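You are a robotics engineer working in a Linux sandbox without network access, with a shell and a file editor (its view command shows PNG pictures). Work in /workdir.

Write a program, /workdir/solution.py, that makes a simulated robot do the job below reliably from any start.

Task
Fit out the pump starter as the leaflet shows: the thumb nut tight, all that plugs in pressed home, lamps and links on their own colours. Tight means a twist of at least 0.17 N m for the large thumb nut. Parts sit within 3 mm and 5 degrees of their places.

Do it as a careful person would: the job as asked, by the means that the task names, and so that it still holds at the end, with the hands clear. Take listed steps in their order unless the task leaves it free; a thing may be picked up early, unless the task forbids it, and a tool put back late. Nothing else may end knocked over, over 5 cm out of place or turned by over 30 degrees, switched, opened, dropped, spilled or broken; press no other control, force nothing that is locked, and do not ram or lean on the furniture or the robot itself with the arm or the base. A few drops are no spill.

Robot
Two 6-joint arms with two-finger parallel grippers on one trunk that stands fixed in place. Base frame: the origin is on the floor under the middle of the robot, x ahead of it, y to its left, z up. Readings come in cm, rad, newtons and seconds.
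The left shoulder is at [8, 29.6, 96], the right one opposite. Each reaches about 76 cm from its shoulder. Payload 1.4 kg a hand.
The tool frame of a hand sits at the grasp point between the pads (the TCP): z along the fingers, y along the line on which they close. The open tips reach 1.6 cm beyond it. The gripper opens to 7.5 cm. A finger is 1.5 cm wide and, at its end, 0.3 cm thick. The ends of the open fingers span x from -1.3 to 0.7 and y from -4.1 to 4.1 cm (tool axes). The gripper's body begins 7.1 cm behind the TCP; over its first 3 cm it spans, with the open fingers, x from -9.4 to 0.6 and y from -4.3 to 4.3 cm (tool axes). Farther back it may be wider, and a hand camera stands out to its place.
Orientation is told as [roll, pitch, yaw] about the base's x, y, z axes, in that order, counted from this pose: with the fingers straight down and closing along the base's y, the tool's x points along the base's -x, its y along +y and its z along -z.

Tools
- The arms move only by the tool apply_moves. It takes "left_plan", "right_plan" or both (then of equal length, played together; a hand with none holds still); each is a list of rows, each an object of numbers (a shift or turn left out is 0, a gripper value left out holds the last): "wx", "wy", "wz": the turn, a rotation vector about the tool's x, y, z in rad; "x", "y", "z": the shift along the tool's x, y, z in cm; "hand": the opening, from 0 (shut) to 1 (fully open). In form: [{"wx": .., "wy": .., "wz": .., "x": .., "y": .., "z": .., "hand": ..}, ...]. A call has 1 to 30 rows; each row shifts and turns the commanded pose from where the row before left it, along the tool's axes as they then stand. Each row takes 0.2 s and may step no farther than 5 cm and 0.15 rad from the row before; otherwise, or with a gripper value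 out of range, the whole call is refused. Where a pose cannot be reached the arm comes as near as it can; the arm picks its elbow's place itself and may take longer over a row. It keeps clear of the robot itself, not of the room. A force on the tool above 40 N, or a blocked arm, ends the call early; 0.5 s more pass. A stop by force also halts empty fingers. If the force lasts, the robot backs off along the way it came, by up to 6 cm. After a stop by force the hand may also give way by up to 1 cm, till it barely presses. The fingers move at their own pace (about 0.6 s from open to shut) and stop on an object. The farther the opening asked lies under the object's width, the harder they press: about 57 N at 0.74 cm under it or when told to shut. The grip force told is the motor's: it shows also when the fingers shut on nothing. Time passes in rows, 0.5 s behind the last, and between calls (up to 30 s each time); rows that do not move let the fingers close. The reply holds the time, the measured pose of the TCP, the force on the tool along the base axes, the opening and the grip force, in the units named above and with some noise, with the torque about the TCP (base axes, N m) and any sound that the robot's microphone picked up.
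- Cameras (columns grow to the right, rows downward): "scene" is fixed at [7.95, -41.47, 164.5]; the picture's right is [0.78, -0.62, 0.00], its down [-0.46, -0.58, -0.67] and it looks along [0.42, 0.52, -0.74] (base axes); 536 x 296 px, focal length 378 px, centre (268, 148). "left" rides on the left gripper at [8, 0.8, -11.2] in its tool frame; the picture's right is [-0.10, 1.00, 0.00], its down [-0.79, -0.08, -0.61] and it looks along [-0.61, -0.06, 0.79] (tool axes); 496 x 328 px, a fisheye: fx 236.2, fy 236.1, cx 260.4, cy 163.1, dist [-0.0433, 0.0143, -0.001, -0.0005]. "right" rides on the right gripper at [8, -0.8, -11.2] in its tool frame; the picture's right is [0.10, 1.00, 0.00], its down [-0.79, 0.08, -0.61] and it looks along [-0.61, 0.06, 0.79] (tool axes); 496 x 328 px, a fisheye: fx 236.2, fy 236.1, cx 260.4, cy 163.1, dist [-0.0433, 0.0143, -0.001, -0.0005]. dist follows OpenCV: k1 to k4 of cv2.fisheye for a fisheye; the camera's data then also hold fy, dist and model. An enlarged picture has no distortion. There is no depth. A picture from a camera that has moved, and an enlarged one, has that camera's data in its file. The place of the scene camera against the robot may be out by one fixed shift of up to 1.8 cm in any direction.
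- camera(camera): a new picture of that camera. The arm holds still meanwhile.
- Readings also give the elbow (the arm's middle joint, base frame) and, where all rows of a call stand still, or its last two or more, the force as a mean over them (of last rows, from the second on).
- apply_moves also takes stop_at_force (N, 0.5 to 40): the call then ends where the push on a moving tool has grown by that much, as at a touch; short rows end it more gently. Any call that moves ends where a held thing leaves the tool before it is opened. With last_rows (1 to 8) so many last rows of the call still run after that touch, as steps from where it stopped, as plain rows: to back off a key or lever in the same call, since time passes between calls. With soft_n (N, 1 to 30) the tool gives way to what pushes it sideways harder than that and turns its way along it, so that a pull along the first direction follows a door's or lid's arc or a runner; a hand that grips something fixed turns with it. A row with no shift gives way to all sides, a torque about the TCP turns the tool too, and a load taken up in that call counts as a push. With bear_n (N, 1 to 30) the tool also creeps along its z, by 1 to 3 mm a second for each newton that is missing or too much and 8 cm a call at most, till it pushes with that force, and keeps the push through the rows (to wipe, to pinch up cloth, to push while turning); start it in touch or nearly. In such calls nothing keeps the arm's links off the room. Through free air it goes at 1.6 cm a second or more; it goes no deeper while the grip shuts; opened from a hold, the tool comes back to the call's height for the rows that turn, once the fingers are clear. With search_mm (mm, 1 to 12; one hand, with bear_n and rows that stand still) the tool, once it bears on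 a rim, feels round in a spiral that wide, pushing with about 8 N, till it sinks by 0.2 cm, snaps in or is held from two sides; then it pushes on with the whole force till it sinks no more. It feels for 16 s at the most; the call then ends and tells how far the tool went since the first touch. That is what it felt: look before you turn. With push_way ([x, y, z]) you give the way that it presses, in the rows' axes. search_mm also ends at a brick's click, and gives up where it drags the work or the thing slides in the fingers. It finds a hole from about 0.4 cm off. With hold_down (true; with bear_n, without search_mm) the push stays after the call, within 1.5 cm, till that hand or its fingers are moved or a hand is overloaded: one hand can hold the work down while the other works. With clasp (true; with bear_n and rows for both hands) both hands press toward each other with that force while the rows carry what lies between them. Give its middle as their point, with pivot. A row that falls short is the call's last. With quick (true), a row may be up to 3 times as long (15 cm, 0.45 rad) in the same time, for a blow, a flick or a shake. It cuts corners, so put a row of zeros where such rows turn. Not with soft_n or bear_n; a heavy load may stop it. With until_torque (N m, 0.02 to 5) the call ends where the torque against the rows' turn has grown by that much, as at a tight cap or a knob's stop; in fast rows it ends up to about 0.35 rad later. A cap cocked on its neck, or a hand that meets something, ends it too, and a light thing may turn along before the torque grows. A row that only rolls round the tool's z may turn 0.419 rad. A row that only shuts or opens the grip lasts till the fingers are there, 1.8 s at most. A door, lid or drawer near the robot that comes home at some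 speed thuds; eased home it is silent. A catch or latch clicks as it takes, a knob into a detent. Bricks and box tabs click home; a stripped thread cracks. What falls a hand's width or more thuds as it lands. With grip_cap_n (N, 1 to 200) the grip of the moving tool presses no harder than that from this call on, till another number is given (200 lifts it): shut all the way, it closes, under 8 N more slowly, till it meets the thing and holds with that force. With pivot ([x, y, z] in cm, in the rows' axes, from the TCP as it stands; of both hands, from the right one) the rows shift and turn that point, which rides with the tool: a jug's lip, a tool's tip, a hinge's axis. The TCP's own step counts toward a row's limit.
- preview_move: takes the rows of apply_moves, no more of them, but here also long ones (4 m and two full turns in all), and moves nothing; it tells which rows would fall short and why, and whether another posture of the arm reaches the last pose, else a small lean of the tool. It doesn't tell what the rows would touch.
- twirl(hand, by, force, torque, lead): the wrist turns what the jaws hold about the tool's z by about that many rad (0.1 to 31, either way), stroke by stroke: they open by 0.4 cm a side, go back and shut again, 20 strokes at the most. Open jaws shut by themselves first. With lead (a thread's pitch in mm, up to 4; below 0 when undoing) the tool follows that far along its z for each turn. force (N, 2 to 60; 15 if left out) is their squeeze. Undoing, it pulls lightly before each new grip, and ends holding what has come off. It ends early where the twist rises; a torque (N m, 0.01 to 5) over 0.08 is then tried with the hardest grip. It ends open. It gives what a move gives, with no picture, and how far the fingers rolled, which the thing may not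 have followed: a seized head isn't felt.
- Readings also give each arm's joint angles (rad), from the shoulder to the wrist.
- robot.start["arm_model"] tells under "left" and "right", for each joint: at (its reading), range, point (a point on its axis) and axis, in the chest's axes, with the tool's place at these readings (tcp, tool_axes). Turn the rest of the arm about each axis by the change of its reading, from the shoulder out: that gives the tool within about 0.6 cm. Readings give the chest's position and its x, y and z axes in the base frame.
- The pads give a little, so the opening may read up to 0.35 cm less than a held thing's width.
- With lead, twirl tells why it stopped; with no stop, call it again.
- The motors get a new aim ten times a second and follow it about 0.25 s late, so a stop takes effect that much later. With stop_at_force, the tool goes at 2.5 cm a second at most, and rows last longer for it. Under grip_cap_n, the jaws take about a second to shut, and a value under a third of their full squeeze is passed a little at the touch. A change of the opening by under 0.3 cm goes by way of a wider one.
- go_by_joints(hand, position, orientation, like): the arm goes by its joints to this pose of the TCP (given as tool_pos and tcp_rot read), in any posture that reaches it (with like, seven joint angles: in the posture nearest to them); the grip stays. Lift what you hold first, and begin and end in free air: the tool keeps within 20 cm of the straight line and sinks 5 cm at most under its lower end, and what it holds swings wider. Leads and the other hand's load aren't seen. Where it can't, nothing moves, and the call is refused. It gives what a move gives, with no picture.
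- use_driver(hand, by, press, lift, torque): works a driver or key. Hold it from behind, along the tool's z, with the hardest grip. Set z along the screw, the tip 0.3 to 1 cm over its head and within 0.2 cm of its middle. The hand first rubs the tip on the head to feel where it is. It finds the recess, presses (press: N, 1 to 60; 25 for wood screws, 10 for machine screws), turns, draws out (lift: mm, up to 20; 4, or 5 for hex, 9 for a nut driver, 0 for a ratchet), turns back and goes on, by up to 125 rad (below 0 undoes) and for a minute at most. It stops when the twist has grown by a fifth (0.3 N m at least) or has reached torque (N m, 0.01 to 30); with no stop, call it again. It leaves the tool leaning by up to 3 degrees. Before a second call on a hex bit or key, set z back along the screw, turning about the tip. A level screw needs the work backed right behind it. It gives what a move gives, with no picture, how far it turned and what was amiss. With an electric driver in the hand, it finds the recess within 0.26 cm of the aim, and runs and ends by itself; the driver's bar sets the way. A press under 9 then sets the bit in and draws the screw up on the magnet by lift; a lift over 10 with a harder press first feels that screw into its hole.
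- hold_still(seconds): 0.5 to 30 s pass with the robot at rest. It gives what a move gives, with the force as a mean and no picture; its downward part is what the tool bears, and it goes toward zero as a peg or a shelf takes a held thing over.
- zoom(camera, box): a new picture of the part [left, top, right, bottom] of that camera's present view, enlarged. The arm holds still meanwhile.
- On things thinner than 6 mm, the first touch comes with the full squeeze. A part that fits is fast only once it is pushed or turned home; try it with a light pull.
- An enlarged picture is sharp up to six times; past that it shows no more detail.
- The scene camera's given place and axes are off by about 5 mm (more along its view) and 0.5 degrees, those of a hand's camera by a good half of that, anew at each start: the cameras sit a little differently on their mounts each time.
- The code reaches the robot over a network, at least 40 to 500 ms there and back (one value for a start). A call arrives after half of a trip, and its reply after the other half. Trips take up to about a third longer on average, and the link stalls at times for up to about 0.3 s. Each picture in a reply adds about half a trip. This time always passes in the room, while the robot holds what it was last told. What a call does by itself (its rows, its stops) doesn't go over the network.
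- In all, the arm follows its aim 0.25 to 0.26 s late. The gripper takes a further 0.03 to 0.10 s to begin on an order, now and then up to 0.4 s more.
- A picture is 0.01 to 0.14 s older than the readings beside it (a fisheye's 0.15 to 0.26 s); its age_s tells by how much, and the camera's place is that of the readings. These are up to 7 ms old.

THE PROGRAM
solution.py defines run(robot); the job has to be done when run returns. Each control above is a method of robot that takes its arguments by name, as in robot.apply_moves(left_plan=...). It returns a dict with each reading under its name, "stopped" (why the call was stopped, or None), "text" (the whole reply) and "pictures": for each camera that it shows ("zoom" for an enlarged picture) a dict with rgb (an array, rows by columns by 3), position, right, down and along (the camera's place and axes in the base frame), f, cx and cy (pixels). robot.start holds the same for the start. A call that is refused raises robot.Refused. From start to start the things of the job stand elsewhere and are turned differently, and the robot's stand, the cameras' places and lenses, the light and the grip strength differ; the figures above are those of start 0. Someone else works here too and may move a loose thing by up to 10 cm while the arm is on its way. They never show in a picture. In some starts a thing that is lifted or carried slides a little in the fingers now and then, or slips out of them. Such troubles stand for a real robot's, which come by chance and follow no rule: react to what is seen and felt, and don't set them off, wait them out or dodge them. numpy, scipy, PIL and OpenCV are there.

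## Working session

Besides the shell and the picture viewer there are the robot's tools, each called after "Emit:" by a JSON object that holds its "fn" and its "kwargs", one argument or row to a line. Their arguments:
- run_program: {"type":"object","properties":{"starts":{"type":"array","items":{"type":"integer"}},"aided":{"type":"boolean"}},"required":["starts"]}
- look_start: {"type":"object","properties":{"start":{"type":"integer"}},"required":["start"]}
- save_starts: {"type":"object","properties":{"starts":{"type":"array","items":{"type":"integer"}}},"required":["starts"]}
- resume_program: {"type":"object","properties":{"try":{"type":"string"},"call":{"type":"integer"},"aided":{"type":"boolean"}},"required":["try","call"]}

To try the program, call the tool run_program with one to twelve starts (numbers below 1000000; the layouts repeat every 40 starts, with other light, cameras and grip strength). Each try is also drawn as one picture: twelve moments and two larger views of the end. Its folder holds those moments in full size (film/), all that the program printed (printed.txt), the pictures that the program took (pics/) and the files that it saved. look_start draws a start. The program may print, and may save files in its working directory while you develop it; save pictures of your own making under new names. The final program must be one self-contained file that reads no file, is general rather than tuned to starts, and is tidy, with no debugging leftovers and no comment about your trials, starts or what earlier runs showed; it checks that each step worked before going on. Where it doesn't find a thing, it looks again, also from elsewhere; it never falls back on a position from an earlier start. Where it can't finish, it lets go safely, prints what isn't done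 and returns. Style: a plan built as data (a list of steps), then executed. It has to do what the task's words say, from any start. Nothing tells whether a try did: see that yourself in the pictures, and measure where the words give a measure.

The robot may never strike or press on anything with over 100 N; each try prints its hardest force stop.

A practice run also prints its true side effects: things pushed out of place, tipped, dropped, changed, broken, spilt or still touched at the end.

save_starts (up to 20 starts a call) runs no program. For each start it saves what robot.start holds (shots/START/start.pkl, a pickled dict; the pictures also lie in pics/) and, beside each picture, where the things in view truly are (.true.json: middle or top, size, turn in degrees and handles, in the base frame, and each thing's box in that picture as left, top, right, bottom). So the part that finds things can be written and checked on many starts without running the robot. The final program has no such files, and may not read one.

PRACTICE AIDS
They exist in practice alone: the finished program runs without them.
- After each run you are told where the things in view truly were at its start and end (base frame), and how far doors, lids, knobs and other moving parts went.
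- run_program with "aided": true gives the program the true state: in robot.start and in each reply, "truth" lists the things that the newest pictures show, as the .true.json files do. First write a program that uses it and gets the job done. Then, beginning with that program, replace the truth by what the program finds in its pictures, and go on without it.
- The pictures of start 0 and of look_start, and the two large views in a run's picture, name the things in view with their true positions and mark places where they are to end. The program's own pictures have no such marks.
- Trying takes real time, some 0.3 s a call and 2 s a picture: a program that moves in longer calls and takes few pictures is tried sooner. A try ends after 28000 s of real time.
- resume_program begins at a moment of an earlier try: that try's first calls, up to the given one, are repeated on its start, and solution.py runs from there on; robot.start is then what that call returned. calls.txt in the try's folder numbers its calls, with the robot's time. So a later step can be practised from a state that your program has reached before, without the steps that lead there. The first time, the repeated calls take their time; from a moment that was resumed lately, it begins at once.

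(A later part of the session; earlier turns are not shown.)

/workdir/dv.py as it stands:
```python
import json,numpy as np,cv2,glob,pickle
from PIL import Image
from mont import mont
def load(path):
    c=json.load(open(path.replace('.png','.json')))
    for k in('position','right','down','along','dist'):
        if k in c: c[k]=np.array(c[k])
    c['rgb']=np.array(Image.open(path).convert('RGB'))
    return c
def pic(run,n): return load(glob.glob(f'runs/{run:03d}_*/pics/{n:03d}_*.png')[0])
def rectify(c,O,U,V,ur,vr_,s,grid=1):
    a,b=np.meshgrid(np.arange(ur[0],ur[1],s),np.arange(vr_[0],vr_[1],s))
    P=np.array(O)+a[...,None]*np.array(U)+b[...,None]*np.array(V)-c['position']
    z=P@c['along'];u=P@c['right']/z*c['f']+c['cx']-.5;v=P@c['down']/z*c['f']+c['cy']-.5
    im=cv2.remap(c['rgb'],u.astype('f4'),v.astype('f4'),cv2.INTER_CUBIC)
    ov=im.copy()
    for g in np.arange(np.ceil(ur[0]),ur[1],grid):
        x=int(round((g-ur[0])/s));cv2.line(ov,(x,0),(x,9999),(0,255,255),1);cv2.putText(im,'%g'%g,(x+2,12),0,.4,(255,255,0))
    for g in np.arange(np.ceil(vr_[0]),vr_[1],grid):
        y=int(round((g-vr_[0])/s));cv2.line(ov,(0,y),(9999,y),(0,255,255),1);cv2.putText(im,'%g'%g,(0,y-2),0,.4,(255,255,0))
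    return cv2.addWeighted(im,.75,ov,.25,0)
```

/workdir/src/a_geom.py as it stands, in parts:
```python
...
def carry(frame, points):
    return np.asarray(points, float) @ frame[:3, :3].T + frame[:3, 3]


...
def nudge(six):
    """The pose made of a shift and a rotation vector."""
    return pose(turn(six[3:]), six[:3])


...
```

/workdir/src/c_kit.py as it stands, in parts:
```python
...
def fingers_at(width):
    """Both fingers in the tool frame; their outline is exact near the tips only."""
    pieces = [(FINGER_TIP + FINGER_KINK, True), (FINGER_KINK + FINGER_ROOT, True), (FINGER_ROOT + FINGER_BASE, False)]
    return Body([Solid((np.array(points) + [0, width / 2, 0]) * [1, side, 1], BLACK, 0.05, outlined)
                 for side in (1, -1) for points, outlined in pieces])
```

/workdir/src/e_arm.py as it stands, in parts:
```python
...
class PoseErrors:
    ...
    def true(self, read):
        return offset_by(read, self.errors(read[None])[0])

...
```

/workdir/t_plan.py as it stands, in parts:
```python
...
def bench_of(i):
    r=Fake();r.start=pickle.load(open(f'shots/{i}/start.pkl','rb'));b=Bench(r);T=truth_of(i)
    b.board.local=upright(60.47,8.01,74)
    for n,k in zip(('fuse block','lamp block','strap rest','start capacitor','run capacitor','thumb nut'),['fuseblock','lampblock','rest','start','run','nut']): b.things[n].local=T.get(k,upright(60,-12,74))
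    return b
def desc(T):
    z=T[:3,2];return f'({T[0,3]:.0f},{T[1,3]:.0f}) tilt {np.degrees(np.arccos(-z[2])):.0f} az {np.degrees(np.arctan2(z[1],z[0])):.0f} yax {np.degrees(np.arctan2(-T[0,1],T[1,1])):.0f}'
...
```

```bash
cd /workdir; cat src/i_job.py
```

```text
# ---------------------------------------------------------------- handling the parts

LOOKOUT_HEIGHT, LOOKOUT_PITCH = 12.0, 22 * DEG


def points_of(thing):
    return carry(thing.pose, np.concatenate([solid.points for solid in thing.body.solids]))


def ball_of(thing, margin):
    """The middle of a thing, and a radius that takes it in with a margin."""
    points = points_of(thing)
    middle = (points.min(0) + points.max(0)) / 2
    return middle, norm(points - middle, axis=1).max() + margin


class Fitter(Bench):
    """Takes the parts from where they lie to where they belong."""

    def terrain(self, *without):
        things = [thing for thing in self.known(*without) if not isinstance(thing.holder, Hand)]
        return Terrain(np.full(GRID_SHAPE, self.level if things else 0, np.float32), things)

    def travel(self, hand, target):
        """Takes the hand to a pose by a free way, with the other one parked."""
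        for other in self.hands.values():
            if other is not hand and not other.parked:
                self.park(other)
        self.go(hand, target)

    def go(self, hand, target):
        loads = [carry(part.local, skin(part.body, 0.8)) for part in self.riders(hand)]
        probes = np.concatenate([PROBES] + [np.c_[load, np.tile([1, 0, 0], (len(load), 1))] for load in loads])
        if hand.follow(find_path(hand, self.terrain(), target, probes)):
            raise Trouble("the hand was stopped on its way")

    def park(self, hand):
        self.go(hand, pose(tool_rotation(0, 12 * DEG), hand.arm.base + [21, 0, 5]))
        hand.parked = True

    def survey(self, least=0):
        """Visits lookouts, at least so many, until every loose thing is found."""
        for count, (side, x, y, yaw) in enumerate(LOOKOUTS):
            if count >= least and not self.missing():
                return
            hand = self.hands[side]
            self.travel(hand, pose(tool_rotation(yaw * DEG, LOOKOUT_PITCH), (x, y, hand.arm.base[2] + LOOKOUT_HEIGHT)))
            if hand.mount is hand.told_mount:
                hand.find_mount()
            self.take_stock(hand)

    def stopovers(self, part, terrain):
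        """Poses in which the part may be left for a moment: on bare table, or laid across two empty sockets."""
        middle = carry(self.board.pose, (-12, 0, 0))
        grid = np.stack(np.meshgrid(np.arange(-8, 5, 2.0), np.arange(-20, 21, 2.0), [0]), -1).reshape(-1, 3) + middle
        bare = (terrain.layers[..., 0] < self.level + 0.1) & (self.table_area() > 0)
        room = cv2.distanceTransform(bare.astype(np.uint8), cv2.DIST_L2, 3)[cells_of(grid)] * CELL
        rating = np.minimum(room, 7) - 0.15 * norm(grid - middle, axis=1)
        spots = []
        for index in np.argsort(-rating):
            if room[index] > radius_of(part.body) + 1 and all(norm(grid[index] - spot) > 5 for spot in spots):
                spots.append(grid[index])
        rests = [spin @ rest for rest in resting_poses(part)
                 for spin in yaws(1 if part.is_round and abs(rest[2, 2]) > 0.9 else 8)]
        places = [upright(*spot) @ rest for spot in spots[:3] for rest in rests]
        if radius_of(part.body) > 4:
            empty = [other.seat[:3, 3] for other in self.things.values()
                     if isinstance(other, Part) and other.seat[2, 3] == SOCKET_TOP and other.holder is not self.board]
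            places = places[:len(rests)] + [self.board.pose @ upright(*(a + b) / 2, math.atan2(a[0] - b[0], b[1] - a[1]))
                                            for a, b in itertools.permutations(empty, 2) if b[1] > a[1] and norm(a - b) < 5.5]
        return places

    def route(self, part):
        terrain = self.terrain(part)
        return Route(part, list(self.hands.values()), terrain, self.board.pose @ part.seat, self.stopovers(part, terrain))

    def locate(self, hand, picture, part):
        """Measures a part that rests on another thing; tells whether it is there, or at least may be hidden there."""
        if not self.prominence(hand, picture, part):
            return True
        fit = self.fit(hand, [picture], part, part.pose, [0.3, 0.3, 0.1], np.array([1, 1, 5]) * DEG)
        LOG("locate", part.name, round(fit.quality, 2), fit.count, difference(part.pose, hand.camera @ fit.pose))  # DEV
        SHOW([picture], part.body, fit, self.surroundings(hand, part), part.name)  # DEV
        if fit.quality > GOOD_FIT:
            part.local = levelled(inv(part.holder.pose) @ hand.camera @ fit.pose, part.local)
        return fit.quality > GOOD_FIT

    def inspect_grip(self, hand, part, picture=None):
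        """Measures how the part sits between the fingers; tells by how much it has slid."""
        self.feel_grip(hand, part)
        picture = picture or hand.look_at(*ball_of(part, 0.8))
        others, before, fits = self.surroundings(hand, part), part.local, []
        for shift, angle, strides in ((0.15, 3 * DEG, FINE), (0.3, 8 * DEG, COARSE), (0.8, 25 * DEG, (16, 12) + COARSE)):
            doubt = doubt_about(inv(before), [shift, 0.05, shift], [1.5 * DEG, angle, 1.5 * DEG])
            fits.append(fit_pose([picture], part.body, inv(hand.mount) @ before, doubt, others, strides))
            if fits[-1].quality > 0.7:
                break
        fit = max(enumerate(fits), key=lambda item: item[1].quality - 0.08 * item[0])[1]
        LOG("grip", part.name, np.array([f.quality for f in fits]).round(2), fit.count, difference(before, hand.mount @ fit.pose))  # DEV
        SHOW([picture], part.body, fit, others, "grip")  # DEV
        if fit.quality > 0.4:
            part.local = hand.mount @ fit.pose
        change = difference(before, part.local)
        return norm(change[:3]) + 2 * norm(change[3:])

    def feel_grip(self, hand, part):
        if hand.width < 0.45:
            part.holder = part.local = None
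            raise Trouble("it has slipped out of the fingers")

    def sight(self, hand, part, closely=False):
        """Measures the held part against the board; tells by how much it has slid in the fingers."""
        self.feel_grip(hand, part)
        picture = hand.look_at(*ball_of(part, 5.5))
        if not self.track(hand, picture, self.board):
            picture = hand.look_at(*ball_of(self.board, 0))
            self.track(hand, picture, self.board, 1.5)
        return self.inspect_grip(hand, part, None if closely else picture)

    def approach(self, part):
        """Brings a hand over the part, planning anew until the plan agrees with what the hand sees there."""
        above = None
        for _ in range(4):
            self.survey()
            if part.pose is None:
                raise Trouble("it is nowhere to be seen")
            route = self.route(part)
            move = route.taking()
            LOG("taking", part.name, move.cost, move.hand.side, len(route.stops), six_of(part.pose @ move.stance))  # DEV
            if not np.isfinite(move.cost):
                raise Trouble("no grasp leads to its place")
            hand, tool = move.hand, part.pose @ move.stance
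            change = difference(tool, above) if above is not None and not hand.parked else np.full(6, np.inf)
            if norm(change[:3]) < 2.5 and norm(change[3:]) < 25 * DEG:
                return route, move
            above = tool
            self.travel(hand, self.viewpoint(hand, raised(tool, points_of(part)[:, 2].max() + 5.5 - tool[2, 3])))
            hand.open_to(FULL_OPENING)
            self.review(hand, hand.look_at(*ball_of(part, 11.0)))
        raise Trouble("it does not stay in one place")

    def viewpoint(self, hand, tool):
        """The pose itself, or one drawn back toward the shoulder as far as reach demands."""
        for pull in np.arange(0, 8, 0.5):
            drawn = upright(*(pull * unit(hand.arm.base[:2] - tool[:2, 3]))) @ tool
            if strain(hand, drawn[None])[0] < 1.2:
                return drawn
        return tool

    def take(self, part, move):
        hand = move.hand

        def stance(height):
            return raised(part.pose @ move.stance, height)

        hover = points_of(part)[:, 2].max() + 2.2 - stance(0)[2, 3]
        hand.open_to(min(move.opening + 0.4, FULL_OPENING))
        hand.settle(stance(hover), 0.3, 0.7, 2 * DEG)
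        hand.move(stance(0.9), 0.7)
        hand.settle(stance(0.5), 0.25, 0.5, 2 * DEG)
        picture = hand.look_at(*ball_of(part, 4.0))
        if not (self.track(hand, picture, part) if part.holder is None else
                self.track(hand, picture, part.holder) and self.locate(hand, picture, part)):
            raise Trouble("it is not where it was")
        hand.settle(stance(0), 0.1, 0.1, 1 * DEG)
        LOG("settled", difference(stance(0), hand.pose))  # DEV
        start = hand.pose
        held = inv(start) @ part.pose @ move.swivel
        hand.open_to(0)
        LOG("closed", hand.width, move.width, hand.reply[hand.side + "_grip_force"], difference(start, hand.pose))  # DEV
        if abs(hand.width - move.width + 0.1) > 0.5:
            raise Trouble("the fingers did not close on it")
        part.holder, part.local = hand, held
        hand.swing(0.15, 0.01)
        hand.move(raised(start, 3.0), 0.4)
        LOG("lifted", difference(start, hand.pose))  # DEV
        self.inspect_grip(hand, part)

    def bring(self, part, route):
        """Carries the held part to just above its next stop; returns that stop and the part's pose there."""
        hand = part.holder
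        for _ in range(3):
            stop, spin = route.placing()
            self.travel(hand, raised(stop.place @ spin, stop.lift + 2) @ inv(part.local))
            if self.sight(hand, part) < 0.3:
                break
        return stop, stop.place @ spin

    def lower(self, hand, part, place, height):
        """Lines the part up over its place and lowers it to this height; returns the aim's lead in free air."""
        def entry(above):
            return upright(*(-above * hand.shoulder_way())) @ raised(place, height) @ inv(part.local)

        hand.settle(entry(0.6), 0.15, 0.25, 1.5 * DEG)
        self.sight(hand, part, True)
        hand.settle(entry(0.3), 0.07, 0.15, 0.8 * DEG)
        LOG("lined up", difference(place, part.pose))  # DEV
        lead = difference(hand.read, hand.aim)
        hand.swing(place[2, 3] + height - 0.1 - part.pose[2, 3], 0.007)
        LOG("lowered", difference(place, part.pose))  # DEV
        return lead

    def press(self, hand, part, place, lead, force):
        """Presses the part down along the line to its place; returns how high above that it still is."""
        base = offset_by(hand.reading_for(raised(place, part.pose[2, 3] - place[2, 3]) @ inv(part.local)), lead)
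        hand.bear(base, (hand.read @ part.local)[:3, 3], -force * UP)
        LOG("press", force, difference(place, part.pose), hand.force, hand.reply[hand.side + "_torque"])  # DEV
        return part.pose[2, 3] - place[2, 3]

    def ease(self, hand, lead):
        hand.bear(offset_by(hand.read, lead), hand.read[:3, 3], 0 * UP)

    def release(self, hand, part, holder, local):
        hand.open_to(hand.width + 1.2)
        part.holder, part.local = holder, local
        hand.swing(0.15, 0.01)
        hand.move(raised(hand.pose, points_of(part)[:, 2].max() + 3.5 - hand.pose[2, 3]), 0.6)

    def lay(self, part, place):
        """Leaves the part at a stopover."""
        hand = part.holder
        lead = self.lower(hand, part, place, 0.05)
        self.press(hand, part, place, lead, 2)
        self.ease(hand, lead)
        self.release(hand, part, None, levelled(part.pose, place))

    def insert(self, part, place, forces):
        """Sets the held part into its seat and presses with each force in turn, as long as it has found its way."""
        hand = part.holder
        for _ in range(4):
            lead = self.lower(hand, part, place, part.travel - 0.05)
            for force in forces:
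                height = self.press(hand, part, place, lead, force)
                if "snap" in hand.reply["text"] or force > 7 and height > part.travel - 0.15:
                    break
            self.ease(hand, lead)
            self.sight(hand, part)
            LOG("at", difference(place, part.pose))  # DEV
            if part.pose[2, 3] - place[2, 3] < 0.3:
                return self.release(hand, part, self.board, part.seat)
            hand.swing(0.2, 0.01)
        raise Trouble("it does not go into its place")

    def stand(self, part, place):
        self.insert(part, place, (3, 6, 9))

    def plug(self, part, place):
        self.insert(part, place, (4, 8, 12, 16, 20, 25, 30))

    def confirm(self, hand, part):
        """Tells whether the part shows in its seat, and takes note of where it is if not."""
        picture = hand.look_at(*ball_of(part, 4.0))
        self.track(hand, picture, self.board)
        seat = self.board.pose @ part.seat
        fit = self.fit(hand, [picture], part, seat, [0.15, 0.15, 0.4], 3 * DEG)
        error = difference(seat, hand.camera @ fit.pose)
        LOG("confirm", part.name, round(fit.quality, 2), fit.count, error)  # DEV
        SHOW([picture], part.body, fit, self.surroundings(hand, part), "confirm")  # DEV
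        return fit.quality > 0.4 and norm(error[:3]) < 0.25

    def install(self, part, finish):
        """Takes the part, by way of stopovers if need be, to its seat, where `finish` fits it."""
        while part.holder is not self.board:
            route, move = self.approach(part)
            self.take(part, move)
            CHECK(self, "held")  # DEV
            stop, place = self.bring(part, route)
            if stop is route.stops[0]:
                finish(self, part, place)
            else:
                self.lay(part, place)
            CHECK(self, "put")  # DEV
        self.confirm(move.hand, part)
```

```bash
cd /workdir; ls runs | tail -8; ls runs/015_start4 | head -80 | tr '\n' ' '; cat L; cat V.py; cat mont.py; ls *.py | tr '\n' ' '
```

```text
014_start1
014_start2
014_start3
014_start4
015_start1
015_start2
015_start3
015_start4
calls.txt film film.png fit_0011_board.jpg fit_0011_fuse_block.jpg fit_0011_lamp_block.jpg fit_0011_run_capacitor.jpg fit_0011_start_capacitor.jpg fit_0011_strap_rest.jpg fit_0011_thumb_nut.jpg fit_0022_board.jpg fit_0022_lamp_block.jpg fit_0022_run_capacitor.jpg fit_0022_strap_rest.jpg fit_0026_board.jpg fit_0026_fuse_block.jpg fit_0026_run_capacitor.jpg fit_0026_start_capacitor.jpg fit_0030_board.jpg fit_0030_lamp_block.jpg fit_0030_strap_rest.jpg fit_0035_board.jpg fit_0035_run_capacitor.jpg fit_0035_strap_rest.jpg fit_0042_run_capacitor.jpg fit_0053_grip.jpg fit_0056_board.jpg fit_0056_grip.jpg fit_0061_board.jpg fit_0062_grip.jpg fit_0076_board.jpg fit_0076_grip.jpg fit_0084_board.jpg fit_0085_grip.jpg fit_0108_board.jpg fit_0108_grip.jpg fit_0115_board.jpg fit_0115_confirm.jpg fit_0119_board.jpg fit_0119_fuse_block.jpg fit_0119_lamp_block.jpg fit_0119_start_capacitor.jpg fit_0119_strap_rest.jpg fit_0125_start_capacitor.jpg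 fit_0135_grip.jpg fit_0138_board.jpg fit_0138_grip.jpg fit_0143_board.jpg fit_0144_grip.jpg fit_0161_board.jpg fit_0161_grip.jpg fit_0168_board.jpg fit_0169_grip.jpg fit_0182_board.jpg fit_0182_grip.jpg fit_0188_board.jpg fit_0188_confirm.jpg fit_0193_board.jpg fit_0193_fuse_block.jpg fit_0193_strap_rest.jpg fit_0199_strap.jpg fit_0199_strap_rest.jpg fit_0212_grip.jpg fit_0215_board.jpg fit_0215_grip.jpg fit_0220_board.jpg fit_0221_grip.jpg fit_0242_board.jpg fit_0242_strap.jpg fit_0248_strap.jpg fit_0259_grip.jpg fit_0262_board.jpg fit_0262_grip.jpg fit_0266_board.jpg fit_0267_grip.jpg fit_0288_board.jpg fit_0288_grip.jpg fit_0299_board.jpg fit_0300_grip.jpg fit_0317_board.jpg #!/bin/bash
# L run start [grep pattern]
grep -vE "^ |^Trace|^$|SAID ..stops so far: [0-9]+..$" runs/$(printf %03d $1)_start$2/lines.txt | grep -E "${3:-.}" | sed -E 's/ +/ /g; s/\[ /[/g; s/ \]/]/g; s/ [0-9]+s\]/]/; s/([^0-9])0\./\1\./g; s/np.float64//g' | cut -c1-${W:-190}
import glob as _g
for _f in sorted(_g.glob('/workdir/src/[a-y]_*.py')): exec(compile(open(_f).read(),_f,'exec'))
exec(open('/workdir/devpre.py').read()); ECHO=True
from dv import *
import sys
from PIL import Image
def mont(files,out,cols=2,scale=1.0):
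    ims=[Image.open(f).convert('RGB') if isinstance(f,str) else (f if isinstance(f,Image.Image) else Image.fromarray(f)) for f in files]
    ims=[i.resize((int(i.width*scale),int(i.height*scale)),Image.LANCZOS) for i in ims]
    w=max(i.width for i in ims);h=max(i.height for i in ims)
    rows=(len(ims)+cols-1)//cols
    W=Image.new('RGB',(w*cols,h*rows))
    for j,i in enumerate(ims): W.paste(i,((j%cols)*w,(j//cols)*h))
    W.save(out)
if __name__=='__main__':
    mont(sys.argv[4:],sys.argv[1],int(sys.argv[2]),float(sys.argv[3]))
V.py build.py bundle.py colfit.py devlib.py devpre.py dv.py fingfit.py kin.py models.py mont.py plot.py solution.py t_arm.py t_block.py t_err.py t_find.py t_log.py t_off.py t_plan.py t_plan2.py t_plan3.py t_stiff.py t_stiff2.py x1.py x2.py 
```

View /workdir/start0/pics/000_scene.png

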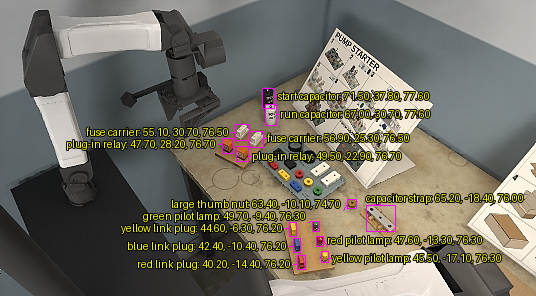

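```bash
cd /workdir; mkdir -p v; python mont.py v/a.png 3 0.8 runs/015_start4/fit_0199_strap.jpg runs/015_start4/fit_0212_grip.jpg runs/015_start4/fit_0221_grip.jpg runs/015_start4/fit_0242_strap.jpg runs/015_start4/fit_0259_grip.jpg runs/015_start4/fit_0267_grip.jpg; ./L 15 4 | sed -n '/taking strap/,$p' | head -70
```

```text
[188] taking strap 10.441 right 14 [63.86 -18.299 76.999 -1.177 1.982 .442]
[188] path left 1 1.15
[189] path right 1 1.13
[193] track right board .86 94 [.263 -.176 .395 .006 -.019 -.002]
[193] track right strap rest .88 93 [.309 -.441 .218 .002 .004 -.]
[193] track right fuse block .71 32 [.016 -.03 -.011 .01 -.001 .004]
[193] taking strap 10.544 right 14 [64.149 -18.515 76.999 -1.176 1.982 .442]
[199] track right strap rest .8 146 [.02 -.311 -.019 .007 .002 -.006]
[199] locate strap .83 77 [.104 .038 -.023 .005 -.001 -.02]
[204] settled [.074 .021 .047 -.003 .005 .002]
[205] closed 2.12 2.244 59.4 [.076 -.075 .09 .001 -.003 -.002]
[210] lifted [-.049 -.168 2.844 -.003 .001 -.004]
[212] grip strap [.8] 92 [-.069 -.021 .194 .019 -.003 -.023]
[212] CHECK held 212
[212] placing 10 7.983 14
[212] path right 3 1.07
[215] track right board .87 282 [.115 .231 .232 .016 -.004 -.002]
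[215] grip strap [.86] 44 [-.011 -.012 .019 .005 .005 -.003]
[220] track right board .86 249 [.019 .055 .05 .009 .005 .003]
[221] grip strap [.84] 77 [-.049 -.007 .087 .008 .004 -.01]
[226] lined up [.058 .091 .405 .002 .001 .001]
[230] lowered [.164 .241 -.053 .007 -.001 .005]
[231] press 2 [.151 .218 -.066 .005 -.003 .008] [2.44 1.34 2.93] [-.1, .03, -.03]
[237] CHECK put 237
[237] taking strap 4.576 left 14 [54.084 5.778 77.843 1.948 1.709 .064]
[237] path right 1 1.25
[238] path left 1 1.05
[242] track left board .86 223 [-.123 -.174 -.007 -.006 .003 -.]
[242] track left strap .4 20 [.661 -.042 .059 .001 .001 -.005]
[242] track left strap .65 33 [-.992 -.041 .224 -.002 .001 -.006]
[242] taking strap 3.462 left 1 [52.983 5.745 77.776 1.592 1.893 .044]
[248] track left strap .64 63 [.581 -.696 .216 -.005 .02 -.004]
[251] settled [.026 -.025 .02 -.002 -.001 -.]
[252] closed 2.09 2.247 59.2 [-.07 -.215 .088 -.002 -. .002]
[257] lifted [.125 -.074 3.102 -.008 -.011 .005]
[259] grip strap [.65 .62 .62] 98 [.145 -.003 .305 .001 .024 -.02]
[259] CHECK held 259
[259] placing 0 1.125 1
[259] path left 3 .8
[262] track left board .8 215 [.092 .285 -.028 -.001 .001 .002]
[262] grip strap [.64 .61 .74] 42 [.031 .004 .011 -.002 .014 -.003]
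[266] track left board .83 230 [.037 .108 .01 -.002 .001 .003]
[267] grip strap [.58 .53 .7] 88 [-.041 -.019 .023 .012 -.018 .009]
[276] lined up [.075 .051 2.16 .001 -. .006]
[281] lowered [-.191 .025 1.625 .006 .014 .003]
[282] press 3 [-.488 .178 1.192 .009 .027 .004] [4.4 -.9 1.7] [-.02, .04, .02]
[283] press 6 [-.562 .183 1.063 .008 .024 .001] [3.4 -1.5 6.9] [-.02, .01, .01]
[284] press 9 [-.584 .218 .904 .01 .026 .004] [2.5 -.5 9.5] [-.04, -.01, .01]
[288] track left board .83 233 [-.066 -.191 .091 -.002 .003 -.002]
[288] grip strap [.49 .48 .6] 32 [.054 .011 .018 -.003 .019 -.004]
[288] at [-.396 .266 1.263 .023 .015 .012]
[299] track left board .83 227 [.039 .182 -.035 -.001 .001 .003]
[300] grip strap [.53 .54 .66] 79 [-.06 -.024 -.011 .014 -.018 .015]
[305] lined up [.029 .04 2.066 .001 .006 .004]
[311] lowered [.068 .058 1.676 .002 .01 .003]
[312] press 3 [-.302 .282 1.152 .003 .015 .007] [-.8 -.2 1.1] [.02, -.03, -.01]
[313] press 6 [-.38 .31 .972 .004 .014 .005] [-4.7 1.4 3.7] [.0, -.05, .02]
[314] press 9 [-.45 .232 .88 .005 .014 .007] [3.3 .1 7.6] [-.07, -.03, -.05]
[317] track left board .82 227 [.012 -.082 .054 -.003 . .]
[317] grip strap [.64 .68 .69] 41 [-.024 -.004 -.039 .001 .011 -.004]
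[317] at [-.366 .296 1.316 .01 .004 .015]
[325] track left board .83 231 [.01 .041 -.029 -.002 . .001]
[326] grip strap [.46 .47 .46] 71 [.023 -.006 -.007 .005 -.003 .005]
[327] lined up [.05 .034 2.128 .001 .003 -.004]
[328] lowered [-.302 .03 1.382 .007 .018 -.005]
[329] press 3 [-.114 .091 1.056 .001 .01 .002] [-.2 -.8 3.2] [.01, .01, .04]
[330] press 6 [-.181 .011 .855 .001 .011 .002] [-4. .9 5.5] [-.04, -.02, -.01]
[331] press 9 [-.211 .162 .688 .002 .016 .003] [-5.3 1.1 10.6] [-.09, -.05, -.03]
[335] track left board .82 224 [-.026 .011 -.023 -.001 .003 .001]
[335] grip strap [.73] 48 [-.002 -.035 -.085 .001 .012 -.017]
```

View /workdir/v/a.png

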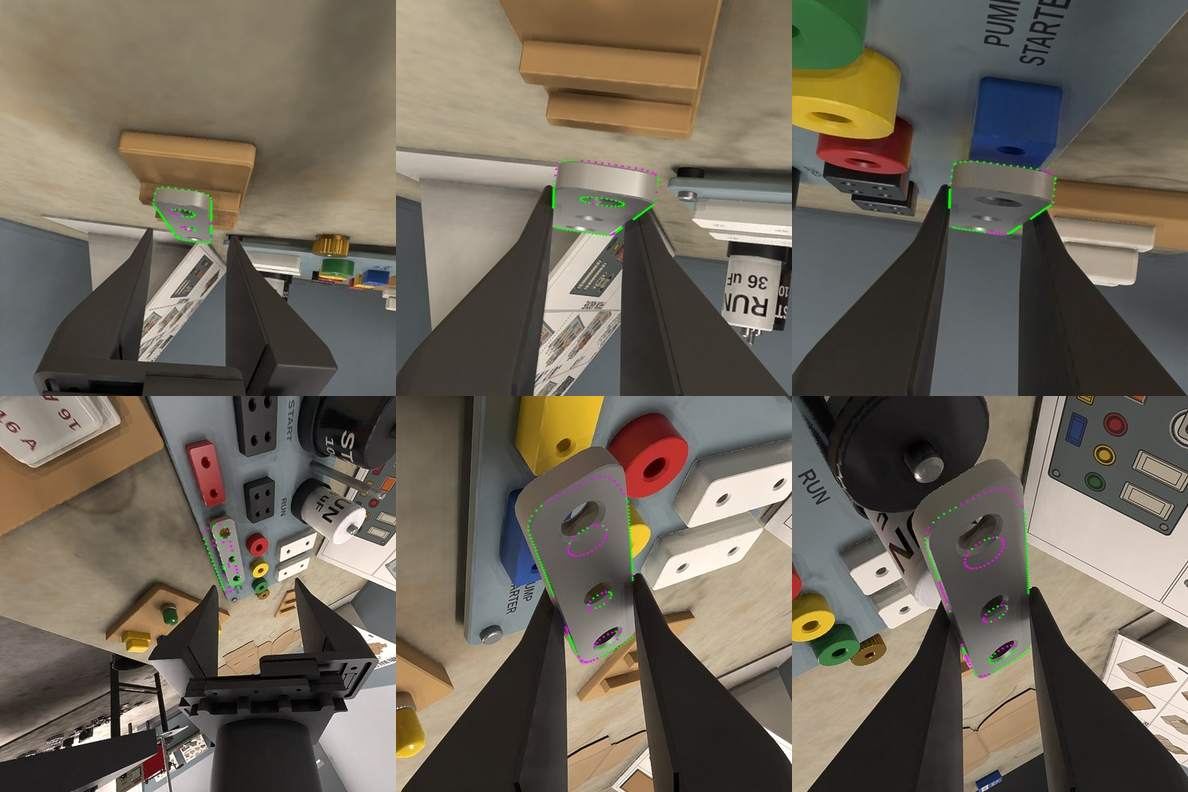

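```bash
cd /workdir; ./L 15 3 | sed -n '/taking strap/,$p' | head -20; ls runs/015_start3/film runs/015_start3/pics | tail -22 | tr '\n' ' '; cat t_plan.py; python - <<'E'
import json,glob
for i in range(40):
    t=json.load(open(glob.glob(f'/workdir/shots/{i}/pics/*scene.true.json')[0]))
    t=t if isinstance(t,list) else t.get('things',t)
    if i==0: print([ (k.get('name')) for k in t]); print([k for k in t if 'strap' in k['name']])
    break
E
```

```text
[134] taking strap 11.864 right 30 [64.679 -11.505 77.011 -.866 2.133 .404]
[134] path left 1 1.13
[135] path right 1 1.19
[139] track right board .88 154 [-.653 .383 .327 .006 -.003 .002]
[139] track right strap rest .82 81 [.048 .237 -.026 .011 -.001 .001]
[139] taking strap 11.732 right 30 [64.769 -11.25 77.08 -.899 2.212 .372]
[144] track right strap rest .82 145 [-.074 . -.031 .012 .004 .008]
[144] locate strap .94 96 [.019 -.112 -.015 .001 -.005 -.012]
[146] settled [-.001 -.027 .008 -.005 -.001 .002]
[147] closed 4.09 2.2 51.9 [.144 .057 .115 .003 -.007 -.003]
[147] Traceback (most recent call last):
<run_path>.Trouble: the fingers did not close on it
100_zoom.json 100_zoom.png 107_zoom.json 107_zoom.png 121_zoom.json 121_zoom.png 125_zoom.json 125_zoom.png 128_zoom.json 128_zoom.png 134_zoom.json 134_zoom.png 135_zoom.json 135_zoom.png 151_zoom.json 151_zoom.png 158_zoom.json 158_zoom.png 164_zoom.json 164_zoom.png 170_zoom.json 170_zoom.png from V import *
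import time,sys,json
src=open('models.py').read(); exec(src[src.index('def truth_of'):src.index('def run_views')])
class Fake: pass
def bench_of(i):
    r=Fake();r.start=pickle.load(open(f'shots/{i}/start.pkl','rb'));b=Bench(r);T=truth_of(i)
    b.board.local=upright(60.47,8.01,74)
    for n,k in zip(('fuse block','lamp block','strap rest','start capacitor','run capacitor','thumb nut'),['fuseblock','lampblock','rest','start','run','nut']): b.things[n].local=T.get(k,upright(60,-12,74))
    return b
def desc(T):
    z=T[:3,2];return f'({T[0,3]:.0f},{T[1,3]:.0f}) tilt {np.degrees(np.arccos(-z[2])):.0f} az {np.degrees(np.arctan2(z[1],z[0])):.0f} yax {np.degrees(np.arctan2(-T[0,1],T[1,1])):.0f}'
if __name__=='__main__':
  print(len(PROBES))
  for i in map(int,sys.argv[1:]):
    b=bench_of(i);ground=np.full(GRID_SHAPE,74,np.float32);print('START',i)
    for p in [t for t in b.things.values() if isinstance(t,Part)]:
        t=time.time();g=grasps_of(p);ter=Terrain(ground,b.known(p));seat=b.board.local@p.seat;out=[]
        for h in b.hands.values():
            c1,t1=best_stances(h,ter,p,p.pose,g,4);c2,t2=best_stances(h,ter,p,seat,g,p.travel+2);c=c1+c2+g.costs;k=c.argmin()
            out.append(f'{h.side[0]} {c1.min():.1f} {c2.min():.1f} '+(f'=> {c[k]:.1f} w{g.widths[k]:.1f} {desc(t1[k])} > {desc(t2[k])}' if np.isfinite(c[k]) else '--'))
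        print(f'{p.name[:12]:12s}',len(g.costs),f'{time.time()-t:.1f}s',' | '.join(out))
        p.holder,p.local=b.board,p.seat
['start capacitor', 'run capacitor', 'capacitor strap', 'fuse carrier', 'plug-in relay', 'fuse carrier', 'plug-in relay', 'red pilot lamp', 'red link plug', 'yellow pilot lamp', 'yellow link plug', 'green pilot lamp', 'blue link plug', 'large thumb nut', 'brown mailer left front ear', 'brown mailer front wall']
[{'name': 'capacitor strap', 'centre': [65.2, -18.4, 76.0], 'size': [8.8, 2.2, 0.6], 'yaw': -92.0, 'tilt': 0, 'foot_top_z': [75.7, 76.3], 'box': [366, 205, 395, 231]}]
```

```bash
cd /workdir; cat > t_strap.py <<'E'
from t_plan import *
for i in range(40):
    b=bench_of(i); s=b.things['strap']; T=s.pose; n=b.things['thumb nut'].pose
    rad=np.degrees(np.arctan2(T[1,3]+29.6,T[0,3]-8)); L=np.degrees(np.arctan2(T[1,1],T[0,1]))
    radl=np.degrees(np.arctan2(T[1,3]-29.6,T[0,3]-8))
    print(i,f'({T[0,3]:.0f},{T[1,3]:.0f}) dR {np.hypot(T[0,3]-8,T[1,3]+29.6):.0f} len-rad {(L-rad+90)%180-90:.0f} dL {np.hypot(T[0,3]-8,T[1,3]-29.6):.0f} {(L-radl+90)%180-90:.0f} nut ({n[0,3]:.0f},{n[1,3]:.0f})',end=' | ' if i%2==0 else '\n')
E
OMP_NUM_THREADS=1 python t_strap.py; ls runs/015_start3/film; python mont.py v/a.png 2 1.0 runs/015_start3/fit_0144_strap.jpg runs/015_start3/film/$(ls runs/015_start3/film | tail -1)
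```

```text
0 (65,-18) dR 58 len-rad 77 dL 75 -52 nut (63,-10) | 1 (69,-16) dR 63 len-rad 59 dL 76 -71 nut (61,-16)
2 (67,-10) dR 62 len-rad 46 dL 71 -81 nut (59,-9) | 3 (65,-10) dR 60 len-rad 76 dL 70 -50 nut (58,-14)
4 (66,-16) dR 60 len-rad 59 dL 74 -69 nut (59,-6) | 5 (67,-14) dR 61 len-rad 67 dL 74 -62 nut (55,-14)
6 (66,-18) dR 60 len-rad 57 dL 75 -73 nut (67,-9) | 7 (70,-17) dR 63 len-rad -88 dL 78 -40 nut (67,-7)
8 (68,-17) dR 61 len-rad -66 dL 76 -16 nut (56,-13) | 9 (67,-15) dR 61 len-rad 41 dL 74 -88 nut (55,-12)
10 (67,-17) dR 60 len-rad 67 dL 75 -63 nut (58,-10) | 11 (68,-14) dR 62 len-rad 75 dL 74 -54 nut (55,-16)
12 (67,-18) dR 60 len-rad 65 dL 76 -65 nut (60,-13) | 13 (66,-12) dR 61 len-rad 50 dL 72 -78 nut (58,-11)
14 (69,-18) dR 62 len-rad 84 dL 78 -48 nut (67,-7) | 15 (65,-15) dR 59 len-rad 83 dL 72 -45 nut (54,-11)
16 (68,-13) dR 62 len-rad 82 dL 73 -47 nut (61,-5) | 17 (71,-10) dR 66 len-rad 81 dL 75 -50 nut (63,-16)
18 (67,-14) dR 61 len-rad 49 dL 73 -80 nut (57,-11) | 19 (66,-10) dR 61 len-rad 53 dL 70 -74 nut (57,-10)
20 (71,-15) dR 65 len-rad -78 dL 77 -30 nut (58,-14) | 21 (66,-15) dR 60 len-rad 89 dL 73 -39 nut (60,-12)
22 (68,-17) dR 61 len-rad 74 dL 76 -56 nut (56,-6) | 23 (70,-15) dR 64 len-rad 84 dL 76 -47 nut (63,-17)
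24 (73,-16) dR 67 len-rad 65 dL 79 -68 nut (65,-8) | 25 (65,-13) dR 59 len-rad 73 dL 71 -54 nut (70,-4)
26 (65,-12) dR 60 len-rad 64 dL 70 -62 nut (55,-7) | 27 (70,-14) dR 64 len-rad 58 dL 76 -73 nut (57,-15)
28 (67,-15) dR 61 len-rad 72 dL 74 -57 nut (60,-12) | 29 (67,-11) dR 62 len-rad 69 dL 72 -59 nut (70,-2)
30 (69,-14) dR 63 len-rad 75 dL 75 -55 nut (62,-7) | 31 (66,-13) dR 61 len-rad 86 dL 72 -42 nut (59,-17)
32 (65,-10) dR 61 len-rad 74 dL 70 -52 nut (59,-9) | 33 (68,-17) dR 61 len-rad 58 dL 76 -72 nut (68,-7)
34 (70,-8) dR 66 len-rad 81 dL 73 -49 nut (63,-17) | 35 (66,-15) dR 60 len-rad 64 dL 73 -64 nut (58,-13)
36 (70,-14) dR 64 len-rad 61 dL 76 -70 nut (61,-16) | 37 (78,-13) dR 72 len-rad 84 dL 82 -52 nut (47,-6)
38 (67,-15) dR 61 len-rad 79 dL 74 -50 nut (59,-5) | 39 (71,-16) dR 64 len-rad 73 dL 77 -59 nut (60,-5)
00_0s.png
01_12s.png
02_51s.png
03_63s.png
04_82s.png
05_93s.png
06_114s.png
07_128s.png
08_153s.png
09_172s.png
10_231s.png
11_278s.png
```

View /workdir/v/a.png

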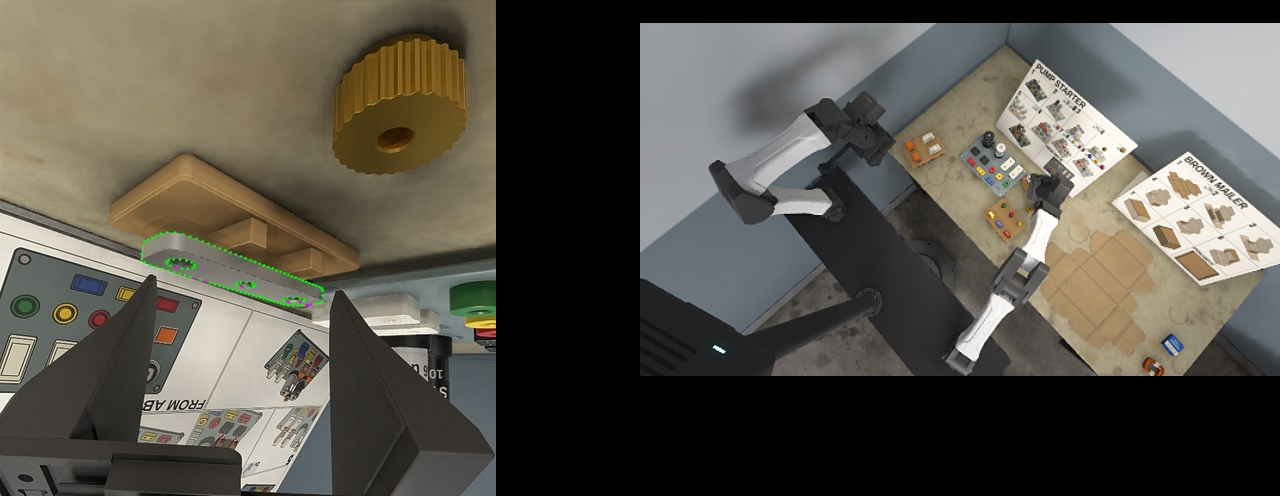

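```bash
cd /workdir; cat > t1.py <<'E'
from t_plan import *
for i,six in ((3,[64.769,-11.25,77.08,-.899,2.212,.372]),(4,[64.149,-18.515,76.999,-1.176,1.982,.442])):
    b=bench_of(i); S=b.things['strap'].pose; T=nudge(np.array(six)); L=inv(S)@T
    y=L[:3,1]; print(i,desc(T),'y in strap',y,'skew',np.degrees(np.arctan2(y[1],y[0])),'lean',np.degrees(np.arcsin(y[2])))
    for w in (6,5,4,3,2.2):
        pts=[carry(T,s.points) for s in fingers_at(w).solids]
        print('  w',w,'lowest',[round(min(p[:,2].min() for p in pts[k:k+3])-.05-75.7,2) for k in (0,3)])
E
OMP_NUM_THREADS=1 python t1.py; grep -n "" runs/015_start3/calls.txt | tail -3; python mont.py v/a.png 2 1.6 runs/015_start4/pics/$(ls runs/015_start4/pics | grep png | tail -2 | head -1)
```

```text
3 (65,-11) tilt 45 az 44 yax 44 y in strap [-0.632  0.775 -0.   ] skew 129.22734651663663 lean -0.019850455386717314
  w 6 lowest [np.float64(-0.08), np.float64(-0.08)]
  w 5 lowest [np.float64(-0.08), np.float64(-0.08)]
  w 4 lowest [np.float64(-0.08), np.float64(-0.08)]
  w 3 lowest [np.float64(-0.08), np.float64(-0.08)]
  w 2.2 lowest [np.float64(-0.08), np.float64(-0.08)]
4 (64,-19) tilt 50 az 55 yax 59 y in strap [-0.967  0.241 -0.087] skew 166.02841720903703 lean -5.004702188313242
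  w 6 lowest [np.float64(-0.37), np.float64(0.18)]
  w 5 lowest [np.float64(-0.32), np.float64(0.14)]
  w 4 lowest [np.float64(-0.28), np.float64(0.1)]
  w 3 lowest [np.float64(-0.24), np.float64(0.05)]
  w 2.2 lowest [np.float64(-0.2), np.float64(0.02)]
145:145 274.6 s apply_moves
146:146 275.6 s apply_moves
147:147 277.4 s apply_moves
```

View /workdir/v/a.png

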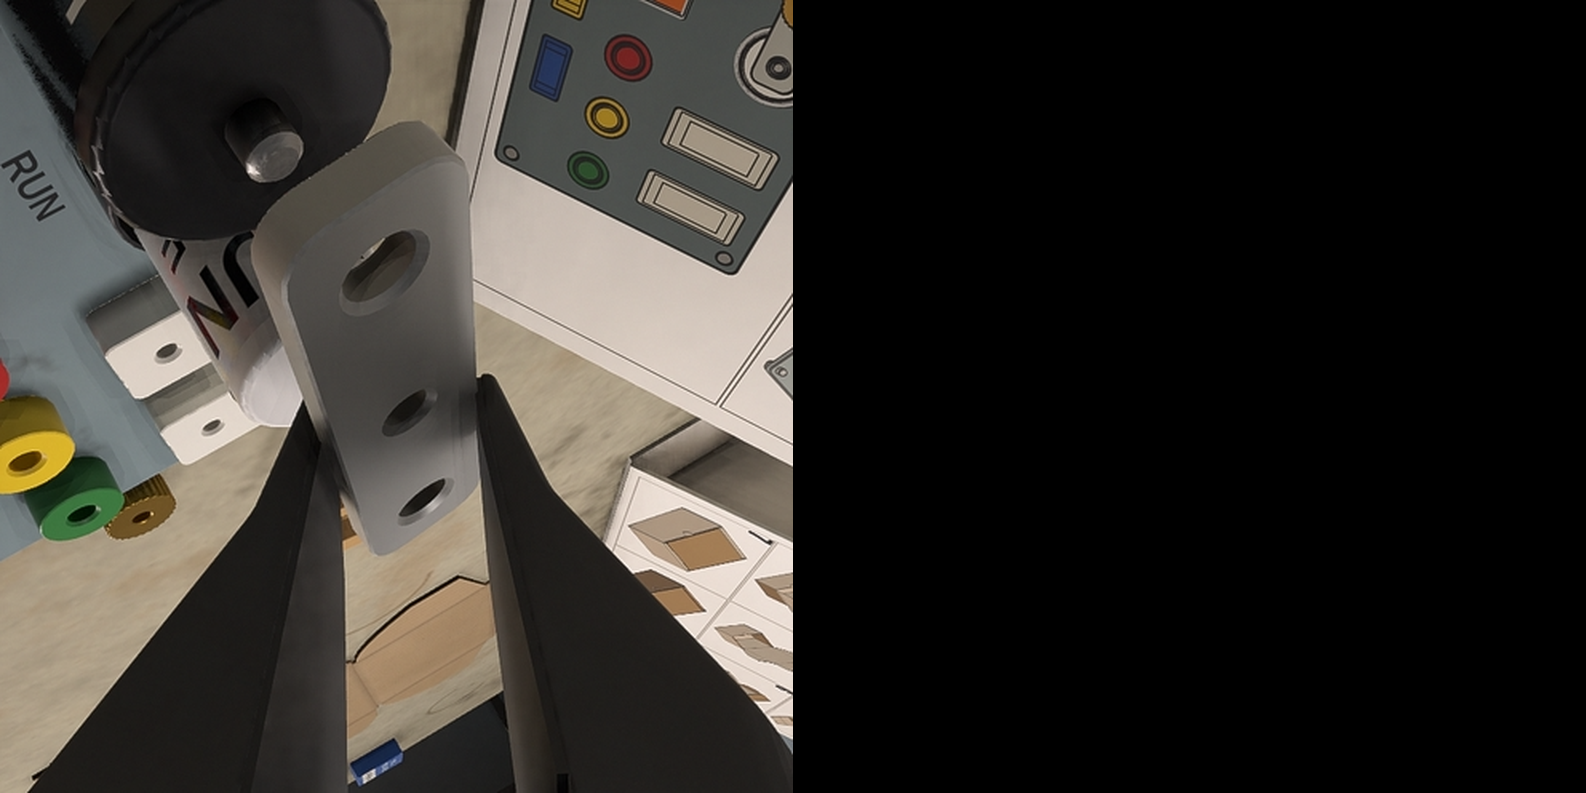

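```bash
cd /workdir; cat dv.py | head -40; ls runs/015_start4/pics | grep png | tr '\n' ' '; ls runs/015_start4/*.pkl; cat runs/015_start4/pics/$(ls runs/015_start4/pics | grep json | tail -1); sed -n 255,262p runs/015_start4/calls.txt; cat colfit.py | head -50
```

```text
import json,numpy as np,cv2,glob,pickle
from PIL import Image
from mont import mont
def load(path):
    c=json.load(open(path.replace('.png','.json')))
    for k in('position','right','down','along','dist'):
        if k in c: c[k]=np.array(c[k])
    c['rgb']=np.array(Image.open(path).convert('RGB'))
    return c
def pic(run,n): return load(glob.glob(f'runs/{run:03d}_*/pics/{n:03d}_*.png')[0])
def rectify(c,O,U,V,ur,vr_,s,grid=1):
    a,b=np.meshgrid(np.arange(ur[0],ur[1],s),np.arange(vr_[0],vr_[1],s))
    P=np.array(O)+a[...,None]*np.array(U)+b[...,None]*np.array(V)-c['position']
    z=P@c['along'];u=P@c['right']/z*c['f']+c['cx']-.5;v=P@c['down']/z*c['f']+c['cy']-.5
    im=cv2.remap(c['rgb'],u.astype('f4'),v.astype('f4'),cv2.INTER_CUBIC)
    ov=im.copy()
    for g in np.arange(np.ceil(ur[0]),ur[1],grid):
        x=int(round((g-ur[0])/s));cv2.line(ov,(x,0),(x,9999),(0,255,255),1);cv2.putText(im,'%g'%g,(x+2,12),0,.4,(255,255,0))
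    for g in np.arange(np.ceil(vr_[0]),vr_[1],grid):
        y=int(round((g-vr_[0])/s));cv2.line(ov,(0,y),(9999,y),(0,255,255),1);cv2.putText(im,'%g'%g,(0,y-2),0,.4,(255,255,0))
    return cv2.addWeighted(im,.75,ov,.25,0)
000_left.png 000_right.png 000_scene.png 006_zoom.png 009_zoom.png 012_zoom.png 018_zoom.png 022_zoom.png 025_zoom.png 030_zoom.png 035_zoom.png 042_zoom.png 050_zoom.png 063_zoom.png 067_zoom.png 073_zoom.png 074_zoom.png 090_zoom.png 099_zoom.png 100_zoom.png 127_zoom.png 135_zoom.png 140_zoom.png 146_zoom.png 157_zoom.png 161_zoom.png 166_zoom.png 167_zoom.png 186_zoom.png 193_zoom.png 194_zoom.png 208_zoom.png 215_zoom.png 221_zoom.png 228_zoom.png 242_zoom.png 245_zoom.png 250_zoom.png 251_zoom.png 275_zoom.png 281_zoom.png 293_zoom.png 296_zoom.png 300_zoom.png 301_zoom.png 323_zoom.png 335_zoom.png 336_zoom.png 353_zoom.png 362_zoom.png 363_zoom.png 372_zoom.png 383_zoom.png 384_zoom.png 399_zoom.png runs/015_start4/log.pkl
runs/015_start4/state_0030.pkl
runs/015_start4/state_0053.pkl
runs/015_start4/state_0113.pkl
runs/015_start4/state_0135.pkl
runs/015_start4/state_0186.pkl
runs/015_start4/state_0212.pkl
runs/015_start4/state_0237.pkl
runs/015_start4/state_0259.pkl
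{"position": [63.86, 25.21, 89.68], "right": [0.8309, -0.1244, 0.5423], "down": [-0.5515, -0.3131, 0.7731], "along": [0.0735, -0.9415, -0.3288], "f": 290.3, "cx": 246.3, "cy": 297.7, "age_s": 0.195}255 347.4 s apply_moves
256 348.2 s apply_moves
257 350.1 s apply_moves
258 351.2 s hold_still
259 351.3 s zoom
260 354.8 s apply_moves
261 355.8 s hold_still
262 355.9 s zoom
from bundle import *
p=dict(P0);p.update(json.load(open('dims.json')));W,C=pickle.load(open('bundle.pkl','rb'))
bodies={k:b(p) for k,b in BUILD.items()}
X=[];Y=[];G={}
for d in sorted(glob.glob('runs/006*')):
  for v in run_views(d):
    if v['file'] not in C: continue
    c=load(v['file']);pc=Picture(c);T=inv(C[v['file']]);s=v['start']
    u=np.stack(np.meshgrid(np.arange(2,496,4),np.arange(2,496,4)),-1).reshape(-1,2)
    rays=unit(np.c_[(u-pc.centre)/pc.f,np.ones(len(u))])
    sc=[(b,T@W['board' if k=='board' else (s,k)]) for k,b in bodies.items()]+[(m_fingers(p,7.5),inv(mount(v['hand'])))]
    dep,lab=first_hits(sc,np.zeros(3),rays)
    fing=first_hits(sc[-1:],np.zeros(3),rays,.5)[0]<1e3
    wr=rays@C[v['file']][:3,:3].T;o=C[v['file']][:3,3];P=o+wr*((74-o[2])/wr[:,2])[:,None]
    lab[(lab==-1)&(wr[:,2]<0)&(P[:,0]>37)&(P[:,0]<71)&(P[:,1]>-22)&(P[:,1]<42)]=TABLE
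    lab[fing]=-1
    L=lab.reshape(124,124).astype(np.float32);k=np.ones((3,3));ok=((cv2.erode(L,k)==L)&(cv2.dilate(L,k)==L)).ravel()&(lab>=0)
    col=pc.smooth[u[:,1],u[:,0]]
    if v['tag'][0]=='survey':
        G[s,v['hand']]=np.median(col[lab==TABLE],0);print(s,v['hand'],G[s,v['hand']].round(),np.median(col[ok&(lab==PLATE)],0).round() )
    X.append(np.minimum(col[ok]*np.array([160,148,120])/G[s,v['hand']],255));Y.append(lab[ok])
X=np.concatenate(X);Y=np.concatenate(Y);F=colour_features(X).astype(float);rng=np.random.default_rng(0)
names='RED YELLOW GREEN BLUE ORANGE BLACK WHITE PLATE WOOD BRASS STEEL TABLE'.split();out='SHADES = {\n'
for m,nm in enumerate(names):
    f=F[Y==m];f=f[rng.permutation(len(f))[:8000]]
    if m==ORANGE: f=f[f[:,0]>.35]
    if m==BLACK: f=f[f[:,2]<4.5]
    if m in(WHITE,PLATE): f=f[f[:,2]>3.9]
    K=2;o=np.argsort(f[:,2]);r=np.zeros((len(f),K));r[o,np.arange(len(f))*K//len(f)]=1;u=np.ones_like(r)
    for it in range(30):
        comps=[];ll=[];U=[]
        for k in range(K):
            w=r[:,k]*u[:,k];mu=w@f/w.sum();S=((f-mu).T*w)@(f-mu)/r[:,k].sum()+np.diag([.025,.03,.12])**2
            Wm=np.linalg.cholesky(inv(S)[::-1,::-1])[::-1,::-1]
            dd=(((f-mu)@Wm)**2).sum(1);ll.append(r[:,k].mean()*np.prod(np.diag(Wm))*(1+dd/8)**-5.5);U.append(11/(8+dd));comps.append((r[:,k].mean(),mu,Wm))
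        r=np.array(ll).T;r/=r.sum(1,keepdims=True);u=np.array(U).T
    rows=['(%.1f, %s, %s)'%(max(w,.1),', '.join('%.2f'%x for x in mu),', '.join('%.1f'%x for x in Wm[np.triu_indices(3)])) for w,mu,Wm in comps]
    out+='    %s: [%s],\n'%(nm,(',\n'+' '*(len(nm)+7)).join(rows))
out+='}\n'
src='''# ---------------------------------------------------------------- materials

MATERIALS = RED, YELLOW, GREEN, BLUE, ORANGE, BLACK, WHITE, PLATE, WOOD, BRASS, STEEL, TABLE = range(12)
SHINY = -2
LOOK_ALIKE = {WHITE: [WHITE, STEEL], STEEL: [WHITE, STEEL]}
TABLE_RGB = np.array([160.0, 148.0, 120.0])
# Each material's shades once the table is balanced to TABLE_RGB: a share, the mean of colour_features
# and the upper triangle of a whitening matrix.
'''+out.replace('-0.0,','0.0,').replace('-0.0)','0.0)')+'\n\n'
open('src/a_mat.py','w').write(src);exec(src)
t=colour_table();lv=(X/4).astype(int);P=t[lv[:,0]*4096+lv[:,1]*64+lv[:,2]]
```

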